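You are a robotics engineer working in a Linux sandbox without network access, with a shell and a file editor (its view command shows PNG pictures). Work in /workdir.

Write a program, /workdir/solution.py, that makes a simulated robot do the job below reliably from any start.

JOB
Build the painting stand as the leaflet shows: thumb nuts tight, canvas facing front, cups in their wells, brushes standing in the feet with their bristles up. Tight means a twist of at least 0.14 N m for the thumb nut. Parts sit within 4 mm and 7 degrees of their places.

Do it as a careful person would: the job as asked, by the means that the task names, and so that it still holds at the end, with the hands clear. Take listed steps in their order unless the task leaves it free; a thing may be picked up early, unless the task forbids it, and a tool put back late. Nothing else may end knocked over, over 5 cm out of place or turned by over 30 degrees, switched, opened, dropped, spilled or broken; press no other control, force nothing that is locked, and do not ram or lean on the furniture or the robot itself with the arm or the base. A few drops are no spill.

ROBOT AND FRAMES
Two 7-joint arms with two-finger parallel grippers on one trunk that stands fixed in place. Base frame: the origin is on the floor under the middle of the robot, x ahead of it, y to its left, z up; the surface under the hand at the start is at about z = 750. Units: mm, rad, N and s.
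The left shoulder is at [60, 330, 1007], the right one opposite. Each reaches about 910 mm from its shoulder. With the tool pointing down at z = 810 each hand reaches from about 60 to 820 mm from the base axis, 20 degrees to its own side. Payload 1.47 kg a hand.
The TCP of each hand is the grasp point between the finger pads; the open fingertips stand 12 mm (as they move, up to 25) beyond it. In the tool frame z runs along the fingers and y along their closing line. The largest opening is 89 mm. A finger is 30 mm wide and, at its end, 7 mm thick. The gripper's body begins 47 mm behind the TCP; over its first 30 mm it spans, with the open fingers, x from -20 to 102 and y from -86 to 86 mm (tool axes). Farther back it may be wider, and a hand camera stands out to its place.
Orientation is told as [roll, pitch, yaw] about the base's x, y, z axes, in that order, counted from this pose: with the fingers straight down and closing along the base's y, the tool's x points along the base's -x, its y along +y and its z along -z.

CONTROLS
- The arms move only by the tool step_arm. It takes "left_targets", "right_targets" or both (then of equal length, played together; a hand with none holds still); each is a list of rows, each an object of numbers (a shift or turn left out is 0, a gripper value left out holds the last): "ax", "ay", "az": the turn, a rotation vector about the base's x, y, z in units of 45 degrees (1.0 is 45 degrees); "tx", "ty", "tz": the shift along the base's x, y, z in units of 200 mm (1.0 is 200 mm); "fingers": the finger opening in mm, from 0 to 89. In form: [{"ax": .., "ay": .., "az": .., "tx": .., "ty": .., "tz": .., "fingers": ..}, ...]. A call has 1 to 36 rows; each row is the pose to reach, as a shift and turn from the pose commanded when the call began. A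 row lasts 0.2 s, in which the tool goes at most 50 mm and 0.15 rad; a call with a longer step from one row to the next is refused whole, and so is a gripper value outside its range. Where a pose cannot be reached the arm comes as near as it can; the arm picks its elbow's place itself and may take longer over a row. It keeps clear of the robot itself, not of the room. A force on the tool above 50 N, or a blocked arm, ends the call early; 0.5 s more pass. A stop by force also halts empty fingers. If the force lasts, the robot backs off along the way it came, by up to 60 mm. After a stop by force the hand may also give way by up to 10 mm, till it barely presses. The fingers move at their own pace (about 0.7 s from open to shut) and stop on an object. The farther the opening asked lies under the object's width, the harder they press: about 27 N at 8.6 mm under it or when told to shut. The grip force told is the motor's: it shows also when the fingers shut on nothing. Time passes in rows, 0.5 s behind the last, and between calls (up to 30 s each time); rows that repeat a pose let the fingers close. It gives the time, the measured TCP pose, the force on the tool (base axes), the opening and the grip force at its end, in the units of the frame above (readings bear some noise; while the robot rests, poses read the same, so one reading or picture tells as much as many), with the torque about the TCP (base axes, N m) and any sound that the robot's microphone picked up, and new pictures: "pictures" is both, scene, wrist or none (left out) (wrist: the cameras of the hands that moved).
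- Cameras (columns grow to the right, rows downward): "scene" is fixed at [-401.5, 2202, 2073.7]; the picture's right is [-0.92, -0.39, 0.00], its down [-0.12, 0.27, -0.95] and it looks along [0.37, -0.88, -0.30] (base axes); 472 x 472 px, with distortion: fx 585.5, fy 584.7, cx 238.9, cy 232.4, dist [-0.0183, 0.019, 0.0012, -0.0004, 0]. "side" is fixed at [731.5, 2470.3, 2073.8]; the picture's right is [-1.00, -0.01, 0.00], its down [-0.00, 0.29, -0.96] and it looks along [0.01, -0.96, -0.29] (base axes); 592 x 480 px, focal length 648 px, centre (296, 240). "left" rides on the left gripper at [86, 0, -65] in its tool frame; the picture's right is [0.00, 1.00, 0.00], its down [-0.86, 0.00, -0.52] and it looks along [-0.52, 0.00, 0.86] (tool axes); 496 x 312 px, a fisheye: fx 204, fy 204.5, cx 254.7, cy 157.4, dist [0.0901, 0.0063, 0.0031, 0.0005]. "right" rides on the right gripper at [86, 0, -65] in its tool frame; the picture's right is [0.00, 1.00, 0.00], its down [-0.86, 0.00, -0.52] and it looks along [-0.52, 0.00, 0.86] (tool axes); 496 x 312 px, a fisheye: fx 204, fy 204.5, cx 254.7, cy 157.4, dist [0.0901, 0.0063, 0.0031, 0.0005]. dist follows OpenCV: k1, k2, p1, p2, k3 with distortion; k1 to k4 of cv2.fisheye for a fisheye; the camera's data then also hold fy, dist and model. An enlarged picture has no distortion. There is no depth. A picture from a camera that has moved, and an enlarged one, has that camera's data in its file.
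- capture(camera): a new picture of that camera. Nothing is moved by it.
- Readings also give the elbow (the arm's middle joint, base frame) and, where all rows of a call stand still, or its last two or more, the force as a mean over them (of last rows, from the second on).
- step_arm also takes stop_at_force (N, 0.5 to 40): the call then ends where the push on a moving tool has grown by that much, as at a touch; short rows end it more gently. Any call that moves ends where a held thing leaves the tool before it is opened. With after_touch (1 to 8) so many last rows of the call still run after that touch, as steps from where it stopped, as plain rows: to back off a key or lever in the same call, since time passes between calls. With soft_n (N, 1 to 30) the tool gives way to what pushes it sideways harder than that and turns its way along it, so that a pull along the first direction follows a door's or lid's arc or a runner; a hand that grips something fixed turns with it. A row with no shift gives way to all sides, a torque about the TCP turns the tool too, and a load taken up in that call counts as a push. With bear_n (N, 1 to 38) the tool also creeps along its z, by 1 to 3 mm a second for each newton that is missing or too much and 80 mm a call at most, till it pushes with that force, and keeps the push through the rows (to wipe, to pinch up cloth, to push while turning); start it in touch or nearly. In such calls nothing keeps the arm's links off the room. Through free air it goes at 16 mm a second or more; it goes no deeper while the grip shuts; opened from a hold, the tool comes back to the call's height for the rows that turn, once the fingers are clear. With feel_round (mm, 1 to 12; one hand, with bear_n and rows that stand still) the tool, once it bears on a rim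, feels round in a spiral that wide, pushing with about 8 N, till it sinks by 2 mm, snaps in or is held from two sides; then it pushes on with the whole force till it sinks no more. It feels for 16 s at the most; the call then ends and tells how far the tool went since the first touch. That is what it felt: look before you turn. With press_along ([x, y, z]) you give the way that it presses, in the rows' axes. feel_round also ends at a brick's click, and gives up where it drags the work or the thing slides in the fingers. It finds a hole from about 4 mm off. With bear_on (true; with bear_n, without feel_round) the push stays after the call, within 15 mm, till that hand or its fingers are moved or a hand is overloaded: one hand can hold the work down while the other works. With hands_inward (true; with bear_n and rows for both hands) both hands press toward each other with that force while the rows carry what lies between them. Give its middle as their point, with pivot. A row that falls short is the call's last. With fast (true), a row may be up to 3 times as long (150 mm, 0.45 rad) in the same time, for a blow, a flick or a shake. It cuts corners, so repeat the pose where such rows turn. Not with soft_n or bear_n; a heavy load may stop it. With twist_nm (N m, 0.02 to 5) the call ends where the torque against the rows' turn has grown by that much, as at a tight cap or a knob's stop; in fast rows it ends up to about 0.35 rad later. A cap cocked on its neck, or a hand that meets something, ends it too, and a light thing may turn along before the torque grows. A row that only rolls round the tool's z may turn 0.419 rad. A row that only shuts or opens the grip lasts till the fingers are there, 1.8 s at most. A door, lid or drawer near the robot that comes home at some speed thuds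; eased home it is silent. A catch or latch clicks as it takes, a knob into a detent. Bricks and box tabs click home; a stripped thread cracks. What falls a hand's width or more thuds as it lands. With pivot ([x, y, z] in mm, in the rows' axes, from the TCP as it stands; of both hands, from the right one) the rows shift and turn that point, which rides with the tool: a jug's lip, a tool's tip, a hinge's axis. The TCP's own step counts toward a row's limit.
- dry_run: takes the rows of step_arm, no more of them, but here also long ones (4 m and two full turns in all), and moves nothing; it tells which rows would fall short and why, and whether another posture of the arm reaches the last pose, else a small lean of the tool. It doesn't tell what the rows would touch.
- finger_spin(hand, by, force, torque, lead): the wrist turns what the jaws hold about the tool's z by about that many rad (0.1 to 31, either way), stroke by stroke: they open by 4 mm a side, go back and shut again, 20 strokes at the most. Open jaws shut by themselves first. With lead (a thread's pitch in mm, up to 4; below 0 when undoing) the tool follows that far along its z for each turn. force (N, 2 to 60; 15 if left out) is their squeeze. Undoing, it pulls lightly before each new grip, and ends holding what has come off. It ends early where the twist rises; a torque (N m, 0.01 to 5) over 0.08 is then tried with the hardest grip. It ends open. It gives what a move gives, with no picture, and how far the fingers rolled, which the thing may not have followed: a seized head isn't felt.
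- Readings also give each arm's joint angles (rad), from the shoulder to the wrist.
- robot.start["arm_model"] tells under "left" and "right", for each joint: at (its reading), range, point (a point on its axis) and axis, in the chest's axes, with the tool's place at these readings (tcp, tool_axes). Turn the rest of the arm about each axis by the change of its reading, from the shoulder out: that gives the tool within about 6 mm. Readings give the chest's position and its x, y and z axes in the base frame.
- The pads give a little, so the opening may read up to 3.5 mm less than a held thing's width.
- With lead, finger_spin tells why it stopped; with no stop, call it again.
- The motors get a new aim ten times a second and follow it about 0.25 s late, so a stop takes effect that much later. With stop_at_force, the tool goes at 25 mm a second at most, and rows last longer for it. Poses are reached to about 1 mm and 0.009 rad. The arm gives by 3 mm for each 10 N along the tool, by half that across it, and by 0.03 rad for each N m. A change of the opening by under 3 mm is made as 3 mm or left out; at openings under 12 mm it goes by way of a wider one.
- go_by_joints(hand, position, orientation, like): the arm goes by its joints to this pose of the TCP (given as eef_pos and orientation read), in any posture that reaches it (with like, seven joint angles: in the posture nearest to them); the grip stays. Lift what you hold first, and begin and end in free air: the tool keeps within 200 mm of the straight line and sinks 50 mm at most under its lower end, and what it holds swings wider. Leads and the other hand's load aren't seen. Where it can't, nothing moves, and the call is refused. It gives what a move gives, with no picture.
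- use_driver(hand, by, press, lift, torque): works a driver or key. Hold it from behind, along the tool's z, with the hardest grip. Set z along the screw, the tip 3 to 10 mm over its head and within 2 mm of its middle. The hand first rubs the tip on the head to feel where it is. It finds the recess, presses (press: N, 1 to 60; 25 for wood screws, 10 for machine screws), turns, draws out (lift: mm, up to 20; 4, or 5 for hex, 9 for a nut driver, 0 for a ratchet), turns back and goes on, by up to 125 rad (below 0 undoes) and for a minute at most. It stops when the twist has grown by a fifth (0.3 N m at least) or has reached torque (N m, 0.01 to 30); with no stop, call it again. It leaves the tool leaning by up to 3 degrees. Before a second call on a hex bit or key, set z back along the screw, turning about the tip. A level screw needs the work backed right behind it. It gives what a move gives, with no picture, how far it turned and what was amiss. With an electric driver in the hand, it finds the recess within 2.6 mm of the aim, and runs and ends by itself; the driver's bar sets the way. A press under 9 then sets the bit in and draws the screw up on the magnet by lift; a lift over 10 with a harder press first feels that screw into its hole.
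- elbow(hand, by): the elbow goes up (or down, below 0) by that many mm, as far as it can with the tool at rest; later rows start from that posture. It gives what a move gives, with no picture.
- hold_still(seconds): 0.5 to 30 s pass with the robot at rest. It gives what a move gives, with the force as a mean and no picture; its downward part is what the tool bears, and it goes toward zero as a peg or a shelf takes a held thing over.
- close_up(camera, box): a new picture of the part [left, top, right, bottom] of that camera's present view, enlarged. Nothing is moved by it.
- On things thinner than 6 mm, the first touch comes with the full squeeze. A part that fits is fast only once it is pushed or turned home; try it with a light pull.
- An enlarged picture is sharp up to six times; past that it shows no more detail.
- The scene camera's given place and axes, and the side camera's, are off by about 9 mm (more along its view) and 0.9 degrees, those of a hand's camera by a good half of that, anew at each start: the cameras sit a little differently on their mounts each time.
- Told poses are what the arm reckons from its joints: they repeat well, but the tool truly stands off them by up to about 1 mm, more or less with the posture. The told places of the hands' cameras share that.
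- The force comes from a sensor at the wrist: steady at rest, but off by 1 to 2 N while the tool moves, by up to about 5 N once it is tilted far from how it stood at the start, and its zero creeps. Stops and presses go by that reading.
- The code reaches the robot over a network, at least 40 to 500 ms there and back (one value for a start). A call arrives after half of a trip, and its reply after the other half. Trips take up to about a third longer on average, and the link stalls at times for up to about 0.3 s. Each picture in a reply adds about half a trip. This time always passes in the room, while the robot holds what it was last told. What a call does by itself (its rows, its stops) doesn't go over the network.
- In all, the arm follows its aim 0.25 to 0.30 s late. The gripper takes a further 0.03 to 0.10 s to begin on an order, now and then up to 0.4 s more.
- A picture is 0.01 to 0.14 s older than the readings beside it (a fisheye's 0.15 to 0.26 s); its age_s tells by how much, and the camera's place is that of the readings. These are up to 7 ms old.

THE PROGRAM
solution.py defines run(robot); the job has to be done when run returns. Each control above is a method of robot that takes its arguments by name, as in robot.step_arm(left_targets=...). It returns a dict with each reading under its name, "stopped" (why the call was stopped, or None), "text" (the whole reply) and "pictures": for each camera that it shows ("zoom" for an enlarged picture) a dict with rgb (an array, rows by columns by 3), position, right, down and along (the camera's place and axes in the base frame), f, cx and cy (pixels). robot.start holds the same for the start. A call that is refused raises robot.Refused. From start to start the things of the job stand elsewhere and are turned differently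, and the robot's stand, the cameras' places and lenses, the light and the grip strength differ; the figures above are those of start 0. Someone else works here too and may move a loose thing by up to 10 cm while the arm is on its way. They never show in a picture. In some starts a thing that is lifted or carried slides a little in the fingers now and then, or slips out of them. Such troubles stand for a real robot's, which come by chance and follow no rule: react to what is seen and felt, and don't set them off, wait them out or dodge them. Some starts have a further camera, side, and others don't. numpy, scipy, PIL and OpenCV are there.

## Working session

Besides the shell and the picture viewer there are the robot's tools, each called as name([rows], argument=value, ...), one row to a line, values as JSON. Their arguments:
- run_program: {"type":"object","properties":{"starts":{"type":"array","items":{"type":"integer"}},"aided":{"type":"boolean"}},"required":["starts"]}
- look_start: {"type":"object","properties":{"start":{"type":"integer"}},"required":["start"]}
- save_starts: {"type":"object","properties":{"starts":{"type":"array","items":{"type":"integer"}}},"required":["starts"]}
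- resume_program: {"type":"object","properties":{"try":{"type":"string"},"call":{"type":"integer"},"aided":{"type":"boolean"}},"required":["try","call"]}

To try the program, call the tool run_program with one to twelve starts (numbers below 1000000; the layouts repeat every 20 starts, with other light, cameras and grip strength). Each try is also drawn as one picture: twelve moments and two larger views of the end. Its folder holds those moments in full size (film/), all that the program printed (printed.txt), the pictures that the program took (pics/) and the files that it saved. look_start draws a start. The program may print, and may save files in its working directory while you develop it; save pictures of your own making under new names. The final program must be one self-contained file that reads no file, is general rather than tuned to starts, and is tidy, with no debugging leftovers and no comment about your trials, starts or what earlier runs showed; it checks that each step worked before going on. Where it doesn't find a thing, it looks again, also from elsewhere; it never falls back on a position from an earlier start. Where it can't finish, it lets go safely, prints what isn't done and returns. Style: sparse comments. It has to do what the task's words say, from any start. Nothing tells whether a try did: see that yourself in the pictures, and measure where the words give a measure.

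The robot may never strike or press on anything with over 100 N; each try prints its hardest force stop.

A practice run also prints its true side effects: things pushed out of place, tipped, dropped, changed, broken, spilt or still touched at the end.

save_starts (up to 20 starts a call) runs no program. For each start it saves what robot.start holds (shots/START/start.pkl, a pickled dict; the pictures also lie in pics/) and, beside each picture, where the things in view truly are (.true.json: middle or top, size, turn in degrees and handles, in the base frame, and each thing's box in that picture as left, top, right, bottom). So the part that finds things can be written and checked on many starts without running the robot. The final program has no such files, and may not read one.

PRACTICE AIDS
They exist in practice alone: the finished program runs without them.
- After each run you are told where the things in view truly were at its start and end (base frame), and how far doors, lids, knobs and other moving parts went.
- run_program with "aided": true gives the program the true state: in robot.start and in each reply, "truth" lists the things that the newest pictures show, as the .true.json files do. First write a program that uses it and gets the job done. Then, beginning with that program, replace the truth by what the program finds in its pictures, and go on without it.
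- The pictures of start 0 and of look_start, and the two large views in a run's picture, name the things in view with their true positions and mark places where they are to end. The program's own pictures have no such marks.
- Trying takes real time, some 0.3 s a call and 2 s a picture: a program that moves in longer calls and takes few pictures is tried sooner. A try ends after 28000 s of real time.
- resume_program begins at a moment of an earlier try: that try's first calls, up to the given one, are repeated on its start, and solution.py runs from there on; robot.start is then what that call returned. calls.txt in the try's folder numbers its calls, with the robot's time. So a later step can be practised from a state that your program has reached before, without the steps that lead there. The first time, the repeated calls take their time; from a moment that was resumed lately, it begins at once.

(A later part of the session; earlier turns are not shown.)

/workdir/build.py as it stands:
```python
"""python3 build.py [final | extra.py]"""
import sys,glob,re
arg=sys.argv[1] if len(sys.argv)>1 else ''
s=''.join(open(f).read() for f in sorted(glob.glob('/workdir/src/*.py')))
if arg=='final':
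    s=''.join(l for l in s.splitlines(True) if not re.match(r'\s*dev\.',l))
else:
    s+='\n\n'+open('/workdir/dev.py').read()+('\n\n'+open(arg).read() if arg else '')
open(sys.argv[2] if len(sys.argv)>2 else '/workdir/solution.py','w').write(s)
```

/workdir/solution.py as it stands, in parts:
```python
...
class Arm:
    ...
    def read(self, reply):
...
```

```bash
cd /workdir && cat src/75_shift.py
```

```text
# ---------------------------------------------------------------- parts that lie awkwardly

FIST = hand_boxes(0)
FIST_ROOM = np.where(np.arange(len(FIST)) < 4, 1.5, 5)
CLASP, SHOVE = 9.0, 8.0
STANDOFF, STEP, STEPS = 4.0, 6.0, (2, 3, 5, 8, 15, 24, 35)


@contextlib.contextmanager
def imagined(part, T):
    real, part.T = part.T, T
    try:
        yield
    finally:
        part.T = real


def resting_poses(rig, part):
    """Poses in which the part can rest on the free board, the upright ones first."""
    kind, ups = part.kind, []
    size = kind.high - kind.low
    for up in (Z, X, -X, Y, -Y, -Z):
        steady = size[up == 0].min() > 0.1 * abs(size @ up)
        if steady and not any(S[:3, :3] @ up @ other > 0.99 for S in kind.turns for other in ups):
            ups.append(up)
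            way = kind.way(up_to(up))
            spots = [free_spots(rig, part, spin((yaw * DEG - np.arctan2(way[1], way[0])) * Z) @ up_to(up))
                     for yaw in ((0,) if kind.round and up[2] else (90, 0, 270, 180, 45, 135))]
            yield from itertools.islice((T for T in itertools.chain(*itertools.zip_longest(*spots)) if T is not None),
                                        6 if len(spots) == 1 else 12)


def can_lift(rig, part, gape=GAPE):
    """Whether a hand can take the part from where it lies."""
    return best_plan(rig, part, raised(part.T, 0 if gape == GAPE else 2 * LIFT), gape=gape) is not None


def detour(rig, part, goal, stroke, gape):
    """A plan to set the part down where and how it can be taken anew for its seat; or None."""
    for stop in resting_poses(rig, part):
        with imagined(part, stop):
            onward = best_plan(rig, part, goal, stroke)
        if onward and (plan := best_plan(rig, part, stop, gape=gape) or best_plan(rig, part, raised(stop, 6), gape=gape)):
            return plan
    return None


def clear_away(rig, part, goal, stroke, gape):
    """A plan to lay the part on a free piece of the board just as it lies now; or None."""
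    for stop in itertools.islice(free_spots(rig, part, part.T), 4):
        if norm(stop[:3, 3] - part.place) > 40 and (plan := best_plan(rig, part, stop, gape=gape)):
            return plan
    return None


def free_grasps(part, T, lifts, things, fancy, gape):
    """A varied choice of the grasps for which there is room with the part at T, the best first: poses, widths, costs."""
    grasps, widths, middles, base = grasps_of(part.kind)
    turns = np.array(part.kind.turns[::max(len(part.kind.turns) // 4, 1)])
    held = turns[:, None] @ grasps
    costs = (base + leaning(T @ turns, grasps) + fancy(held, middles @ turns[:, :3, :3].transpose(0, 2, 1))).ravel()
    held, widths = held.reshape(-1, 4, 4), np.tile(widths, len(turns))
    for lift in lifts:
        k = np.nonzero(costs < 20)[0]
        costs[k] += hand_costs(raised(T @ held[k], lift), widths[k], things, gape) / len(lifts)
    k = np.argsort(costs)[:(costs < 20).sum()]
    depths = (held[k, :3, 3] * held[k, :3, 2]).sum(1)
    keys = np.c_[held[k, :3, :3].reshape(-1, 9) / 0.5, held[k, :3, 3] / 25, depths / 2.5].round()
    k = k[np.sort(np.unique(keys, axis=0, return_index=True)[1])[:300]]
    return held[k], widths[k], costs[k]


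def can_meet(giver, plan, rooms):
    """Finds a pose in the air at which the part can change hands; tells whether there is one."""
    rig, both = plan.arm.rig, (giver, plan)
    apart = apply(giver.grasp, -120 * Z) - apply(plan.grasp, -120 * Z)
    across = spin(-giver.arm.side * 90 * DEG * X) @ up_to(unit(apart))
    places = np.array([pose((x, 0, rig.middle[2] + z), turn(t * DEG * Y)) @ across
                       for x, z in ((rig.middle[0] - 40, 380), (420, 340)) for t in range(0, 360, 45)])
    costs = sum(reachable(p.arm, places @ p.grasp, rooms[p.arm], p.arm.q)[1].min(1) for p in both)
    for T in places[np.argsort(costs)[:min(np.isfinite(costs).sum(), 4)]]:
        giver.goal = plan.start = T
        giver.put_way, plan.pick_way = (-45 * (T @ p.grasp)[:3, 2] for p in both)
        giver.put = posture_for(rooms[giver.arm], [T @ giver.grasp, pose(giver.put_way) @ T @ giver.grasp], giver.pick)
        plan.pick = posture_for(rooms[plan.arm], [pose(plan.pick_way) @ T @ plan.grasp, T @ plan.grasp], plan.put)
        if giver.put is not None and plan.pick is not None:
            body = Boxes.join([plan.part.kind.solid] + [hand_boxes(OPEN).at(p.grasp) for p in both]).at(T)
            if body.gap(rooms[plan.arm].things) > 20 and Room(plan.arm, [plan.part], [giver.put]).links(plan.pick[None])[0] > 12:
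                return True
    return False


def handover(rig, part, goal, stroke, gape):
    """A plan in which one hand picks the part up and passes it to the other for its seat; or None."""
    rooms = {arm: Room(arm, [part], []) for arm in rig.arms}
    things = rooms[rig.arms[0]].things
    picks, widths, costs = free_grasps(part, part.T, (0, LIFT), things, lambda *_: 0, gape)
    puts = free_grasps(part, goal, np.linspace(0, stroke, int(stroke / 45) + 2), things, part.kind.fancy, GAPE)
    pairs = []
    for grasp, width, cost in zip(*puts) if len(picks) else ():
        taker = Boxes.join(hand_boxes(width, GAPE).at(grasp @ pose(-back * Z)) for back in (0, 15, 30, 45))
        total = cost + costs + hand_costs(picks, widths, taker.grown(0.8))
        pairs += [(total[k], picks[k], widths[k], grasp, width) for k in np.argsort(total)[:3] if np.isfinite(total[k])]
    for (cost, *pair), arm in itertools.product(sorted(pairs, key=lambda p: p[0])[:40], nearest_first(rig, part.place)):
        giver = Plan(arm, part, part.T, *pair[:2], None, 0.0, gape)
        plan = Plan(arm.other, part, None, *pair[2:], goal, stroke)
        if giver.can_pick(rooms[arm]) and plan.can_put(rooms[plan.arm], plan.arm.q) and can_meet(giver, plan, rooms):
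            plan.giver, plan.cost = giver, cost
            return plan
    return None


def rollers(part, out, frames):
    """Tool poses that keep the side of the shut fingers flat against the end that faces out, and turn with it."""
    for share, camera in itertools.product((0.35, 0.28, 0.43, 0.2, 0.5, 0.58), (-1, 1)):
        along = unit(cross(out, cross(out, (1 - share) * frames[0, 2, :3] + share * frames[-1, 2, :3])))
        yield frames @ pose(out * (part.kind.high + 15.5) + (2.5 - tip_of(0)) * along,
                            np.c_[camera * out, cross(along, camera * out), along])


def pivots(part, out, frames):
    """Tool poses that keep a corner of the shut fingers against the end that faces out, and let it turn."""
    way = unit(frames[0, :3, :3] @ out * (1, 1, 0))
    for tilt, yaw in itertools.product((0, 20, -20), (165, 195, 15, -15)):
        R = turn(tilt * DEG * way) @ turn(11 * DEG * cross(Z, way)) @ turn(yaw * DEG * Z) @ np.c_[way, cross(-Z, way), -Z]
        tips = FIST[[0, 1]].corners() @ R.T
        yield np.array([pose(apply(T, out * part.kind.high) - tips[(tips @ way).argmin()] + 0.1 * abs(tilt) * Z, R) for T in frames])


def followed(room, paths):
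    """Those of the shut hand's paths that the arm can go, each with its postures."""
    for poses in paths:
        poses = np.array([raised(poses[0], LIFT), *poses, raised(poses[-1], 2 * LIFT)])
        if (gaps_at(FIST.grown((3, 0, 0)), poses, room.things, 6) > FIST_ROOM).all():
            q = posture_for(room, list(poses), room.arm.q)
            if q is not None:
                yield poses[1:-1], room.arm.chain.follow(poses, q[None])[0][0]


def clasp_plan(rig, part):
    """How both hands can clasp a canvas that lies flat, too wide for one hand, and roll it up on edge:
    its poses, its axis, and per arm the tool's poses and the first posture. Or None."""
    kind, start = part.kind, part.T
    if kind.name != 'canvas' or abs(start[2, 0]) < 0.85:
        return None
    rooms = [Room(arm, [part], []) for arm in rig.arms]
    ways = [(axis, pose(shift * X) @ start @ spin(roll * DEG * axis)) for shift in (0, -40, 40)
            for axis in (Y, -Y, Z, -Z) for roll in (90, -90) if start[1, :3] @ axis > 0.2]
    for axis, rolled in sorted(ways, key=lambda way: -round(way[1][2, 2])):
        rolled = laid_flat(kind, rolled, rig.ground(rolled[:3, 3]))
        frames = np.array([start] + through([start, raised(start, 35), raised(rolled, 25), rolled], 12))
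        if gaps_at(kind.solid, frames[2:], rooms[0].things, 2).min() < 0.5:
            continue
        for styles in ((pivots, rollers), (rollers, pivots))[::-1 if part.place[1] > rig.middle[1] else 1]:
            left, right = (list(itertools.islice(followed(room, style(part, room.arm.side * axis, frames)), 3))
                           for room, style in zip(rooms, styles))
            for (A, p), (B, q) in itertools.product(left, right):
                if all(FIST.at(a).gap(FIST.at(b)) > 10 for a, b in zip(A, B)) and all(
                        Room(rig.arms[0], [part], [q[k]]).links(p[k, None])[0] > 8 for k in range(0, len(p), 2)):
                    return frames, axis, (A, B), (p[0], q[0])
    return None


def roll_over(rig, part):
    """Rolls the part up between both hands; tells whether there was a way to."""
    plan = clasp_plan(rig, part)
    if plan is None:
        return False
    frames, axis, paths, first = plan
    way, right = part.T[:3, :3] @ axis, rig.arms[1]
    dev.log('roll', part.kind.name, part.place, frames[-1][2, :3], axis, *[p[k, :3, 2] for p in paths for k in (0, -1)])
    for arm in rig.arms:
        park(arm)
    for arm, q in zip(rig.arms, first):
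        arm.grip(0)
        travel(arm, q)
    part.sure = part.flat = False
    for arm, poses in zip(rig.arms, paths):
        beside = pose(3 * arm.side * way) @ poses[0]
        arm.move(raised(beside, 20))
        arm.move(beside, stop_at_force=6)
        dev.log('beside', twist_between(beside, arm.T) * dev.K, arm.force)
    rows = {f'{arm.name}_targets': [row_for(part.T, T @ inv(poses[0]) @ part.T) for T in [poses[0]] * 8 + list(poses)]
            for arm, poses in zip(rig.arms, paths)}
    right.call('step_arm', **rows, pivot=(part.place - right.T[:3, 3]).tolist(), bear_n=CLASP, hands_inward=True)
    dev.log('rolled', *[twist_between(p[-1], a.T) * dev.K for a, p in zip(rig.arms, paths)], *[a.force for a in rig.arms], dev.text[:300])
    part.T = frames[-1]
    right.call('step_arm', **{f'{arm.name}_targets': [row_for(part.T, pose(far * arm.side * way) @ part.T) for far in (1, 2, 4, 7)]
                              for arm in rig.arms})
    for arm in rig.arms:
        arm.aim = arm.T.copy()
        arm.move(raised(arm.aim, 2 * LIFT))
        open_up(arm)
    return True


def touches(part):
    """Spots at which the part can be pushed, each with the level way into it there and the ways to lead it."""
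    corners, way = part.boxes.corners() - part.place, part.kind.way(part.T)
    small = np.ptp(corners @ way) < 60
    for bearing in np.arange(0, 360, 22.5 if small else 90):
        into = turn(bearing * DEG * Z) @ way
        side = cross(Z, into)
        wide = np.ptp(corners @ side)
        slants = (0,) if small or wide > 60 else (0, 3, -3, 6, -6, 12, -12, 22, -22, 38, -38)
        for aside in (0, -0.4, 0.4) if wide > 60 else (0,):
            yield (part.place + (corners @ into).min() * into + aside * wide * side, into,
                   [turn(slant * DEG * Z) @ into for slant in slants])


def pushed(rig, part, spot, way, walls):
    """The part's poses, step by step, while that spot of it is led along the way; they end where it would jam.
    If it leans on something, it falls flat once it has come away from that."""
    kind, radius, (front, _, floor) = part.kind, part.kind.high.max(), part.boxes.corners().min(0)
    T = first = laid_flat(kind, part.T, floor - 2, True)
    least, propped = min(kind.solid.at(T).gap(walls), 1) - 0.7, walls.distance([part.place]).min() + 8
    poses, far = [part.T], max(norm(T[:2, 3] - HANDY), 520)
    while len(poses) <= STEPS[-1]:
        lever = cross(Z, spot - T[:3, 3]) / radius
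        shift = np.linalg.solve(np.eye(3) + np.outer(lever, lever), STEP * way)
        T, spot = nudged(T, np.r_[shift, lever @ shift / radius * Z]), spot + STEP * way
        swerves = np.array([pose(spot) @ spin(t / radius * Z) @ pose(-spot) @ T for t in (0, 0.5, -0.5, 1.5, -1.5)])
        free = gaps_at(kind.solid, swerves, walls, 3).min(1) > least
        T = swerves[free.argmax()]
        corners, moved = apply(T, kind.solid.corners()), T @ inv(first) @ part.T
        if not free.any() or corners[:, 0].min() < min(front - 1, rig.middle[0] - TABLE_X + 15) or norm(T[:2, 3] - HANDY) > far:
            break
        leans = not part.flat and walls.distance([moved[:3, 3]]).min() < propped
        poses.append(moved if leans else laid_flat(kind, T, min(floor, max(map(rig.ground, corners)))))
    return poses


def cramped(rig, kind, T, walls):
    """How much room a hand that came straight down on the part at T would lack at best.
    Room that one more push to the side would win counts, too, and so does an easy reach."""
    corners, way = apply(T, kind.pinches[0][1].corners()), kind.way(T)
    side, length = cross(Z, way), np.ptp(corners @ way)
    width, spot = min(np.ptp(corners @ side), 100), np.r_[corners.mean(0)[:2], corners[:, 2].max() - 9]
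    sites = np.array(list(itertools.product((-0.42, 0, 0.42), (0, -7, 7, -14, 14, -28, 28), (1, -1))))
    hands = np.array([pose(spot + share * length * way + aside * side + tip_of(width) * Z, np.c_[s * way, -s * side, -Z])
                      for share, aside, s in sites])
    lack = (np.maximum(2 * FIST_ROOM - gaps_at(hand_boxes(width, GAPE), hands, walls, 10), 0).sum(1) + 0.3 * np.abs(sites[:, 1])).min()
    split, apart = len(set(map(rig.ground, corners))) > 1, min(walls.distance([T[:3, 3]]).min(), 28)
    return lack + 6 * split - apart / 8 + norm(spot[:2] - HANDY) / 60


def fists_behind(rig, part, spot, into):
    """Tool poses, the upright ones first, that put the shut fingertips just before the spot and over the ground."""
    corners, side, poses = part.boxes.corners(), cross(Z, into), []
    floor = max(corners[:, 2].min() - 6, *map(rig.ground, (spot - 8 * into, spot)))
    for tilt, bearing, yaw in itertools.product((0, 15, 35), range(0, 360, 45), (90, 270, 0, 180)):
        if tilt or not bearing:
            R = turn(tilt * DEG * turn(bearing * DEG * Z) @ into) @ turn(yaw * DEG * Z) @ np.c_[into, -side, -Z]
            tips = FIST[[0, 1]].corners() @ R.T
            poses += [pose(np.r_[spot[:2], floor + high - tips[:, 2].min()] - ((tips @ into).max() + STANDOFF) * into
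                           + (aside - (tips @ side).mean()) * side, R) for aside in (0, 5, -5, 12, -12) for high in (1.5, 4.5)]
    poses = np.array(poses)
    poses = poses[(gaps_at(FIST, poses, part.boxes, 4).min(1) > 2) & (part.flat or floor < spot[2] - 3)]
    probes = Boxes([spot + s * side for s in (-1.5, 1.5)], [(0.1, 0.1, np.ptp(corners[:, 2]) / 2 - 2)] * 2)
    for probe in probes[[0]], probes[[1]]:
        poses = poses[gaps_at(FIST[:4], pose(9 * into) @ poses, probe, 1).min(1, initial=1) < 0]
    return poses


def push_plan(rig, part):
    """The push after which the part can be taken, or else the most promising one; or None.
    It is an arm, its posture over the start, the spot, the stroke and the part's poses on the way."""
    rooms = [Room(arm, [part], []) for arm in nearest_first(rig, part.place)]
    things, options, makeshifts = rooms[0].things, [], []
    walls = things[things.corners().reshape(-1, 8, 3)[..., 2].max(1) > part.boxes.corners()[:, 2].min() + 4]
    for spot, into, ways in touches(part):
        fists = with_room(fists_behind(rig, part, spot, into), [0 * Z, LIFT * Z], things)
        for way in ways if len(fists) else ():
            if not any(norm(spot - at) < 6 and angle(way, stroke) < 0.2 for at, stroke in rig.pushes):
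                poses = pushed(rig, part, spot, way, walls)
                options += [(cramped(rig, part.kind, poses[k], walls), spot, (STANDOFF + STEP * k) * way, poses[:k + 1], fists)
                            for k in STEPS if k < len(poses)]
    for cost, spot, stroke, poses, fists in sorted(options, key=lambda option: option[0] + norm(option[2]) / 70):
        fists = with_room(fists, [stroke, stroke + LIFT * Z, *np.linspace(0 * Z, stroke, len(poses) // 3 + 2)[1:-1]], things)
        for at, room in itertools.product(fists[:12], rooms):
            q = posture_for(room, [raised(at, LIFT), at, pose(stroke) @ at, pose(stroke + LIFT * Z) @ at], room.arm.q)
            if q is not None:
                with imagined(part, poses[-1]):
                    if can_lift(rig, part, SLIT) or clasp_plan(rig, part):
                        return room.arm, q, spot, stroke, poses
                makeshifts.append((cost - norm(stroke) / 50, (room.arm, q, spot, stroke, poses)))
                break
        if len(makeshifts) == 20:
            break
    return min(makeshifts, key=lambda makeshift: makeshift[0], default=(0, None))[1]


def with_room(poses, shifts, things):
    """Those poses of the shut hand at which it has room, also when it is shifted in any of these ways."""
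    for shift in shifts:
        poses = poses[(gaps_at(FIST, pose(shift) @ poses, things, 6) > FIST_ROOM).all(1)]
    return poses


def slide(rig, part):
    """Pushes the part with shut fingers to where it has more room; tells whether there was a way to."""
    push = push_plan(rig, part)
    if push is None:
        return False
    arm, q, spot, stroke, poses = push
    dev.log('push', part.kind.name, arm.name, part.place, spot - part.place, stroke, arm.chain.forward(q)[0][0, :3, :3].T.ravel())
    rig.pushes.append((spot, stroke))
    park(arm.other)
    arm.grip(0)
    travel(arm, q)
    above, part.sure, part.flat = arm.aim, False, False
    if sink(arm, LIFT, [LIFT - 12, LIFT - 5, LIFT], 3):
        arm.move(raised(arm.aim, 1.5))
    dev.log('down', twist_between(above, arm.T) * dev.K, arm.force)
    if arm.T[2, 3] < above[2, 3] - LIFT + 4:
        arm.move(pose(stroke) @ arm.aim, 10, stop_at_force=SHOVE)
        gone = (arm.T - above)[:3, 3] @ unit(stroke)
        dev.log('pushed', gone, arm.force)
        part.T = poses[int(np.clip(round((gone - STANDOFF) / STEP), 0, len(poses) - 1))]
        arm.move(pose(-min(gone, STANDOFF) * unit(stroke)) @ arm.aim)
    arm.move(raised(arm.aim, LIFT), 15)
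    open_up(arm)
    return True
```

```bash
cd /workdir && python3 build.py h3.py && python3 -c "import ast;ast.parse(open('solution.py').read())" && rm -rf src_026 && cp -r src src_026 && cat dev.py
```

```text
import pickle, time, os
from PIL import Image
np.set_printoptions(precision=2, suppress=True, linewidth=200)
class Dev:
    verbose = 0
    K = (1, 1, 1, 1e3, 1e3, 1e3)
    def __init__(s):
        s.calls = 0; s.clock = 0; s.n = 0; s.t0 = time.time(); s.file = 'log.txt'; s.text = ''
    def log(s, *a, level=0):
        if level > s.verbose: return
        t = ' '.join(('%.2f' % x if isinstance(x, float) else str(x)) for x in a)
        t = '[%d %.0fs c%.0f] %s' % (s.calls, s.clock, time.process_time(), t)
        if s.file is None: print(t)
        else: open(s.file, 'a').write(t + '\n')
    def plan(s, plan):
        if plan: s.log('plan', plan.part.kind.name, plan.arm.name, 'HAND' if plan.giver else 'direct' if plan.stroke else 'DETOUR', 'cost', float(plan.cost), 'tip', apply(plan.grasp, tip_of(plan.width) * Z).round(), 'w', float(plan.width), 'pick z', (plan.start @ plan.grasp)[:3, 2], 'put z', (plan.goal @ plan.grasp)[:3, 2], 'x', (plan.goal @ plan.grasp)[:3, 0], 'up', plan.start[2, :3], plan.goal[2, :3])
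    def wrap(s, robot):
        class R:
            start, Refused = robot.start, robot.Refused
            def __getattr__(r, name):
                def f(**k):
                    s.calls += 1
                    try: reply = getattr(robot, name)(**k)
                    except robot.Refused as e:
                        s.log('REFUSED', name, e, {a: np.round(b, 2).tolist() for a, b in k.items() if a in ('position', 'orientation', 'like')}); raise
                    s.clock = reply.get('clock', s.clock); s.text = reply.get('text', '')
                    opts = {a: b for a, b in k.items() if not a.endswith('targets') and a not in ('like',)}
                    if s.file: open('texts.txt', 'a').write('#%d %s %s\n%s\n' % (s.calls, name, opts, s.text if name not in ('capture', 'close_up') else ''))
                    return reply
                return f
        return R()
    def draw(s, name, traces, views, cols=4):
        ims = []
        for v in views:
            im = np.ascontiguousarray(v.rgb).copy()
            for t in traces:
                if t.view is v:
                    m = t.misses()[0]; ok = ((np.abs(m) < np.maximum(1.3, .25 * t.scale)[:, None]) * t.merit).max(1) > 0.15
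                    for (x, y), o in zip(v.project(apply(t.body.T, t.P)), ok):
                        cv2.circle(im, (int(x * 16), int(y * 16)), 16, (0, 255, 0) if o else (255, 0, 255), -1, cv2.LINE_AA, 4)
            ims.append(im[::-1, ::-1])
        if not ims: return
        cols = min(cols, len(ims)); h = max(i.shape[0] for i in ims)
        M = np.zeros((-(-len(ims) // cols) * h, cols * 496, 3), np.uint8)
        for k, i in enumerate(ims): M[k // cols * h:k // cols * h + i.shape[0], k % cols * 496:k % cols * 496 + i.shape[1]] = i
        Image.fromarray(M).save('d%04d_%s.jpg' % (s.calls, name), quality=88)
    def keep(s, name, thing):
        class P(pickle.Pickler):
            def persistent_id(p, o):
                if isinstance(o, Kind): return ('kind', o.name)
                if isinstance(o, np.ndarray) and o.dtype == np.uint8 and o.ndim == 3: return ('jpg', cv2.imencode('.jpg', o[..., ::-1], [1, 97, cv2.IMWRITE_JPEG_SAMPLING_FACTOR, cv2.IMWRITE_JPEG_SAMPLING_FACTOR_444])[1].tobytes())
                if isinstance(o, Trace): return ('none', '')
                if type(o).__name__ == 'R': return ('robot', '')
                if isinstance(o, type) and globals().get(o.__name__) is o: return ('class', o.__name__)
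        if s.file: P(open('k%04d_%s.pkl' % (s.calls, name), 'wb')).dump(thing)
    def load(s, path, robot=None):
        class U(pickle.Unpickler):
            def persistent_load(u, p): return None if p[0] == 'none' else np.ascontiguousarray(cv2.imdecode(np.frombuffer(p[1], np.uint8), 1)[..., ::-1]) if p[0] == 'jpg' else KIT[p[1]] if p[0] == 'kind' else globals()[p[1]] if p[0] == 'class' else robot
        return U(open(path, 'rb')).load()
dev = Dev()
Rig.sheet = None; Rig.pushes = []; Plan.gape = GAPE; Rig.bed = property(lambda s: s.__dict__.get('bed') or s.hiding[slice(0, 6)], lambda s, v: s.__dict__.update(bed=v)); Plan.giver = None

ATTEMPTS = 8
_build = build
def build(seats):
    seats = list(seats)
    while True:
        try: return _build(seats)
        except Trouble as t:
            dev.log('STOPPED', t)
            bad = [next(s for s in seats if s.part is None)]
            for s in seats:
                if any(h in bad for h in s.hosts): bad.append(s)
            seats = [s for s in seats if s not in bad]
```

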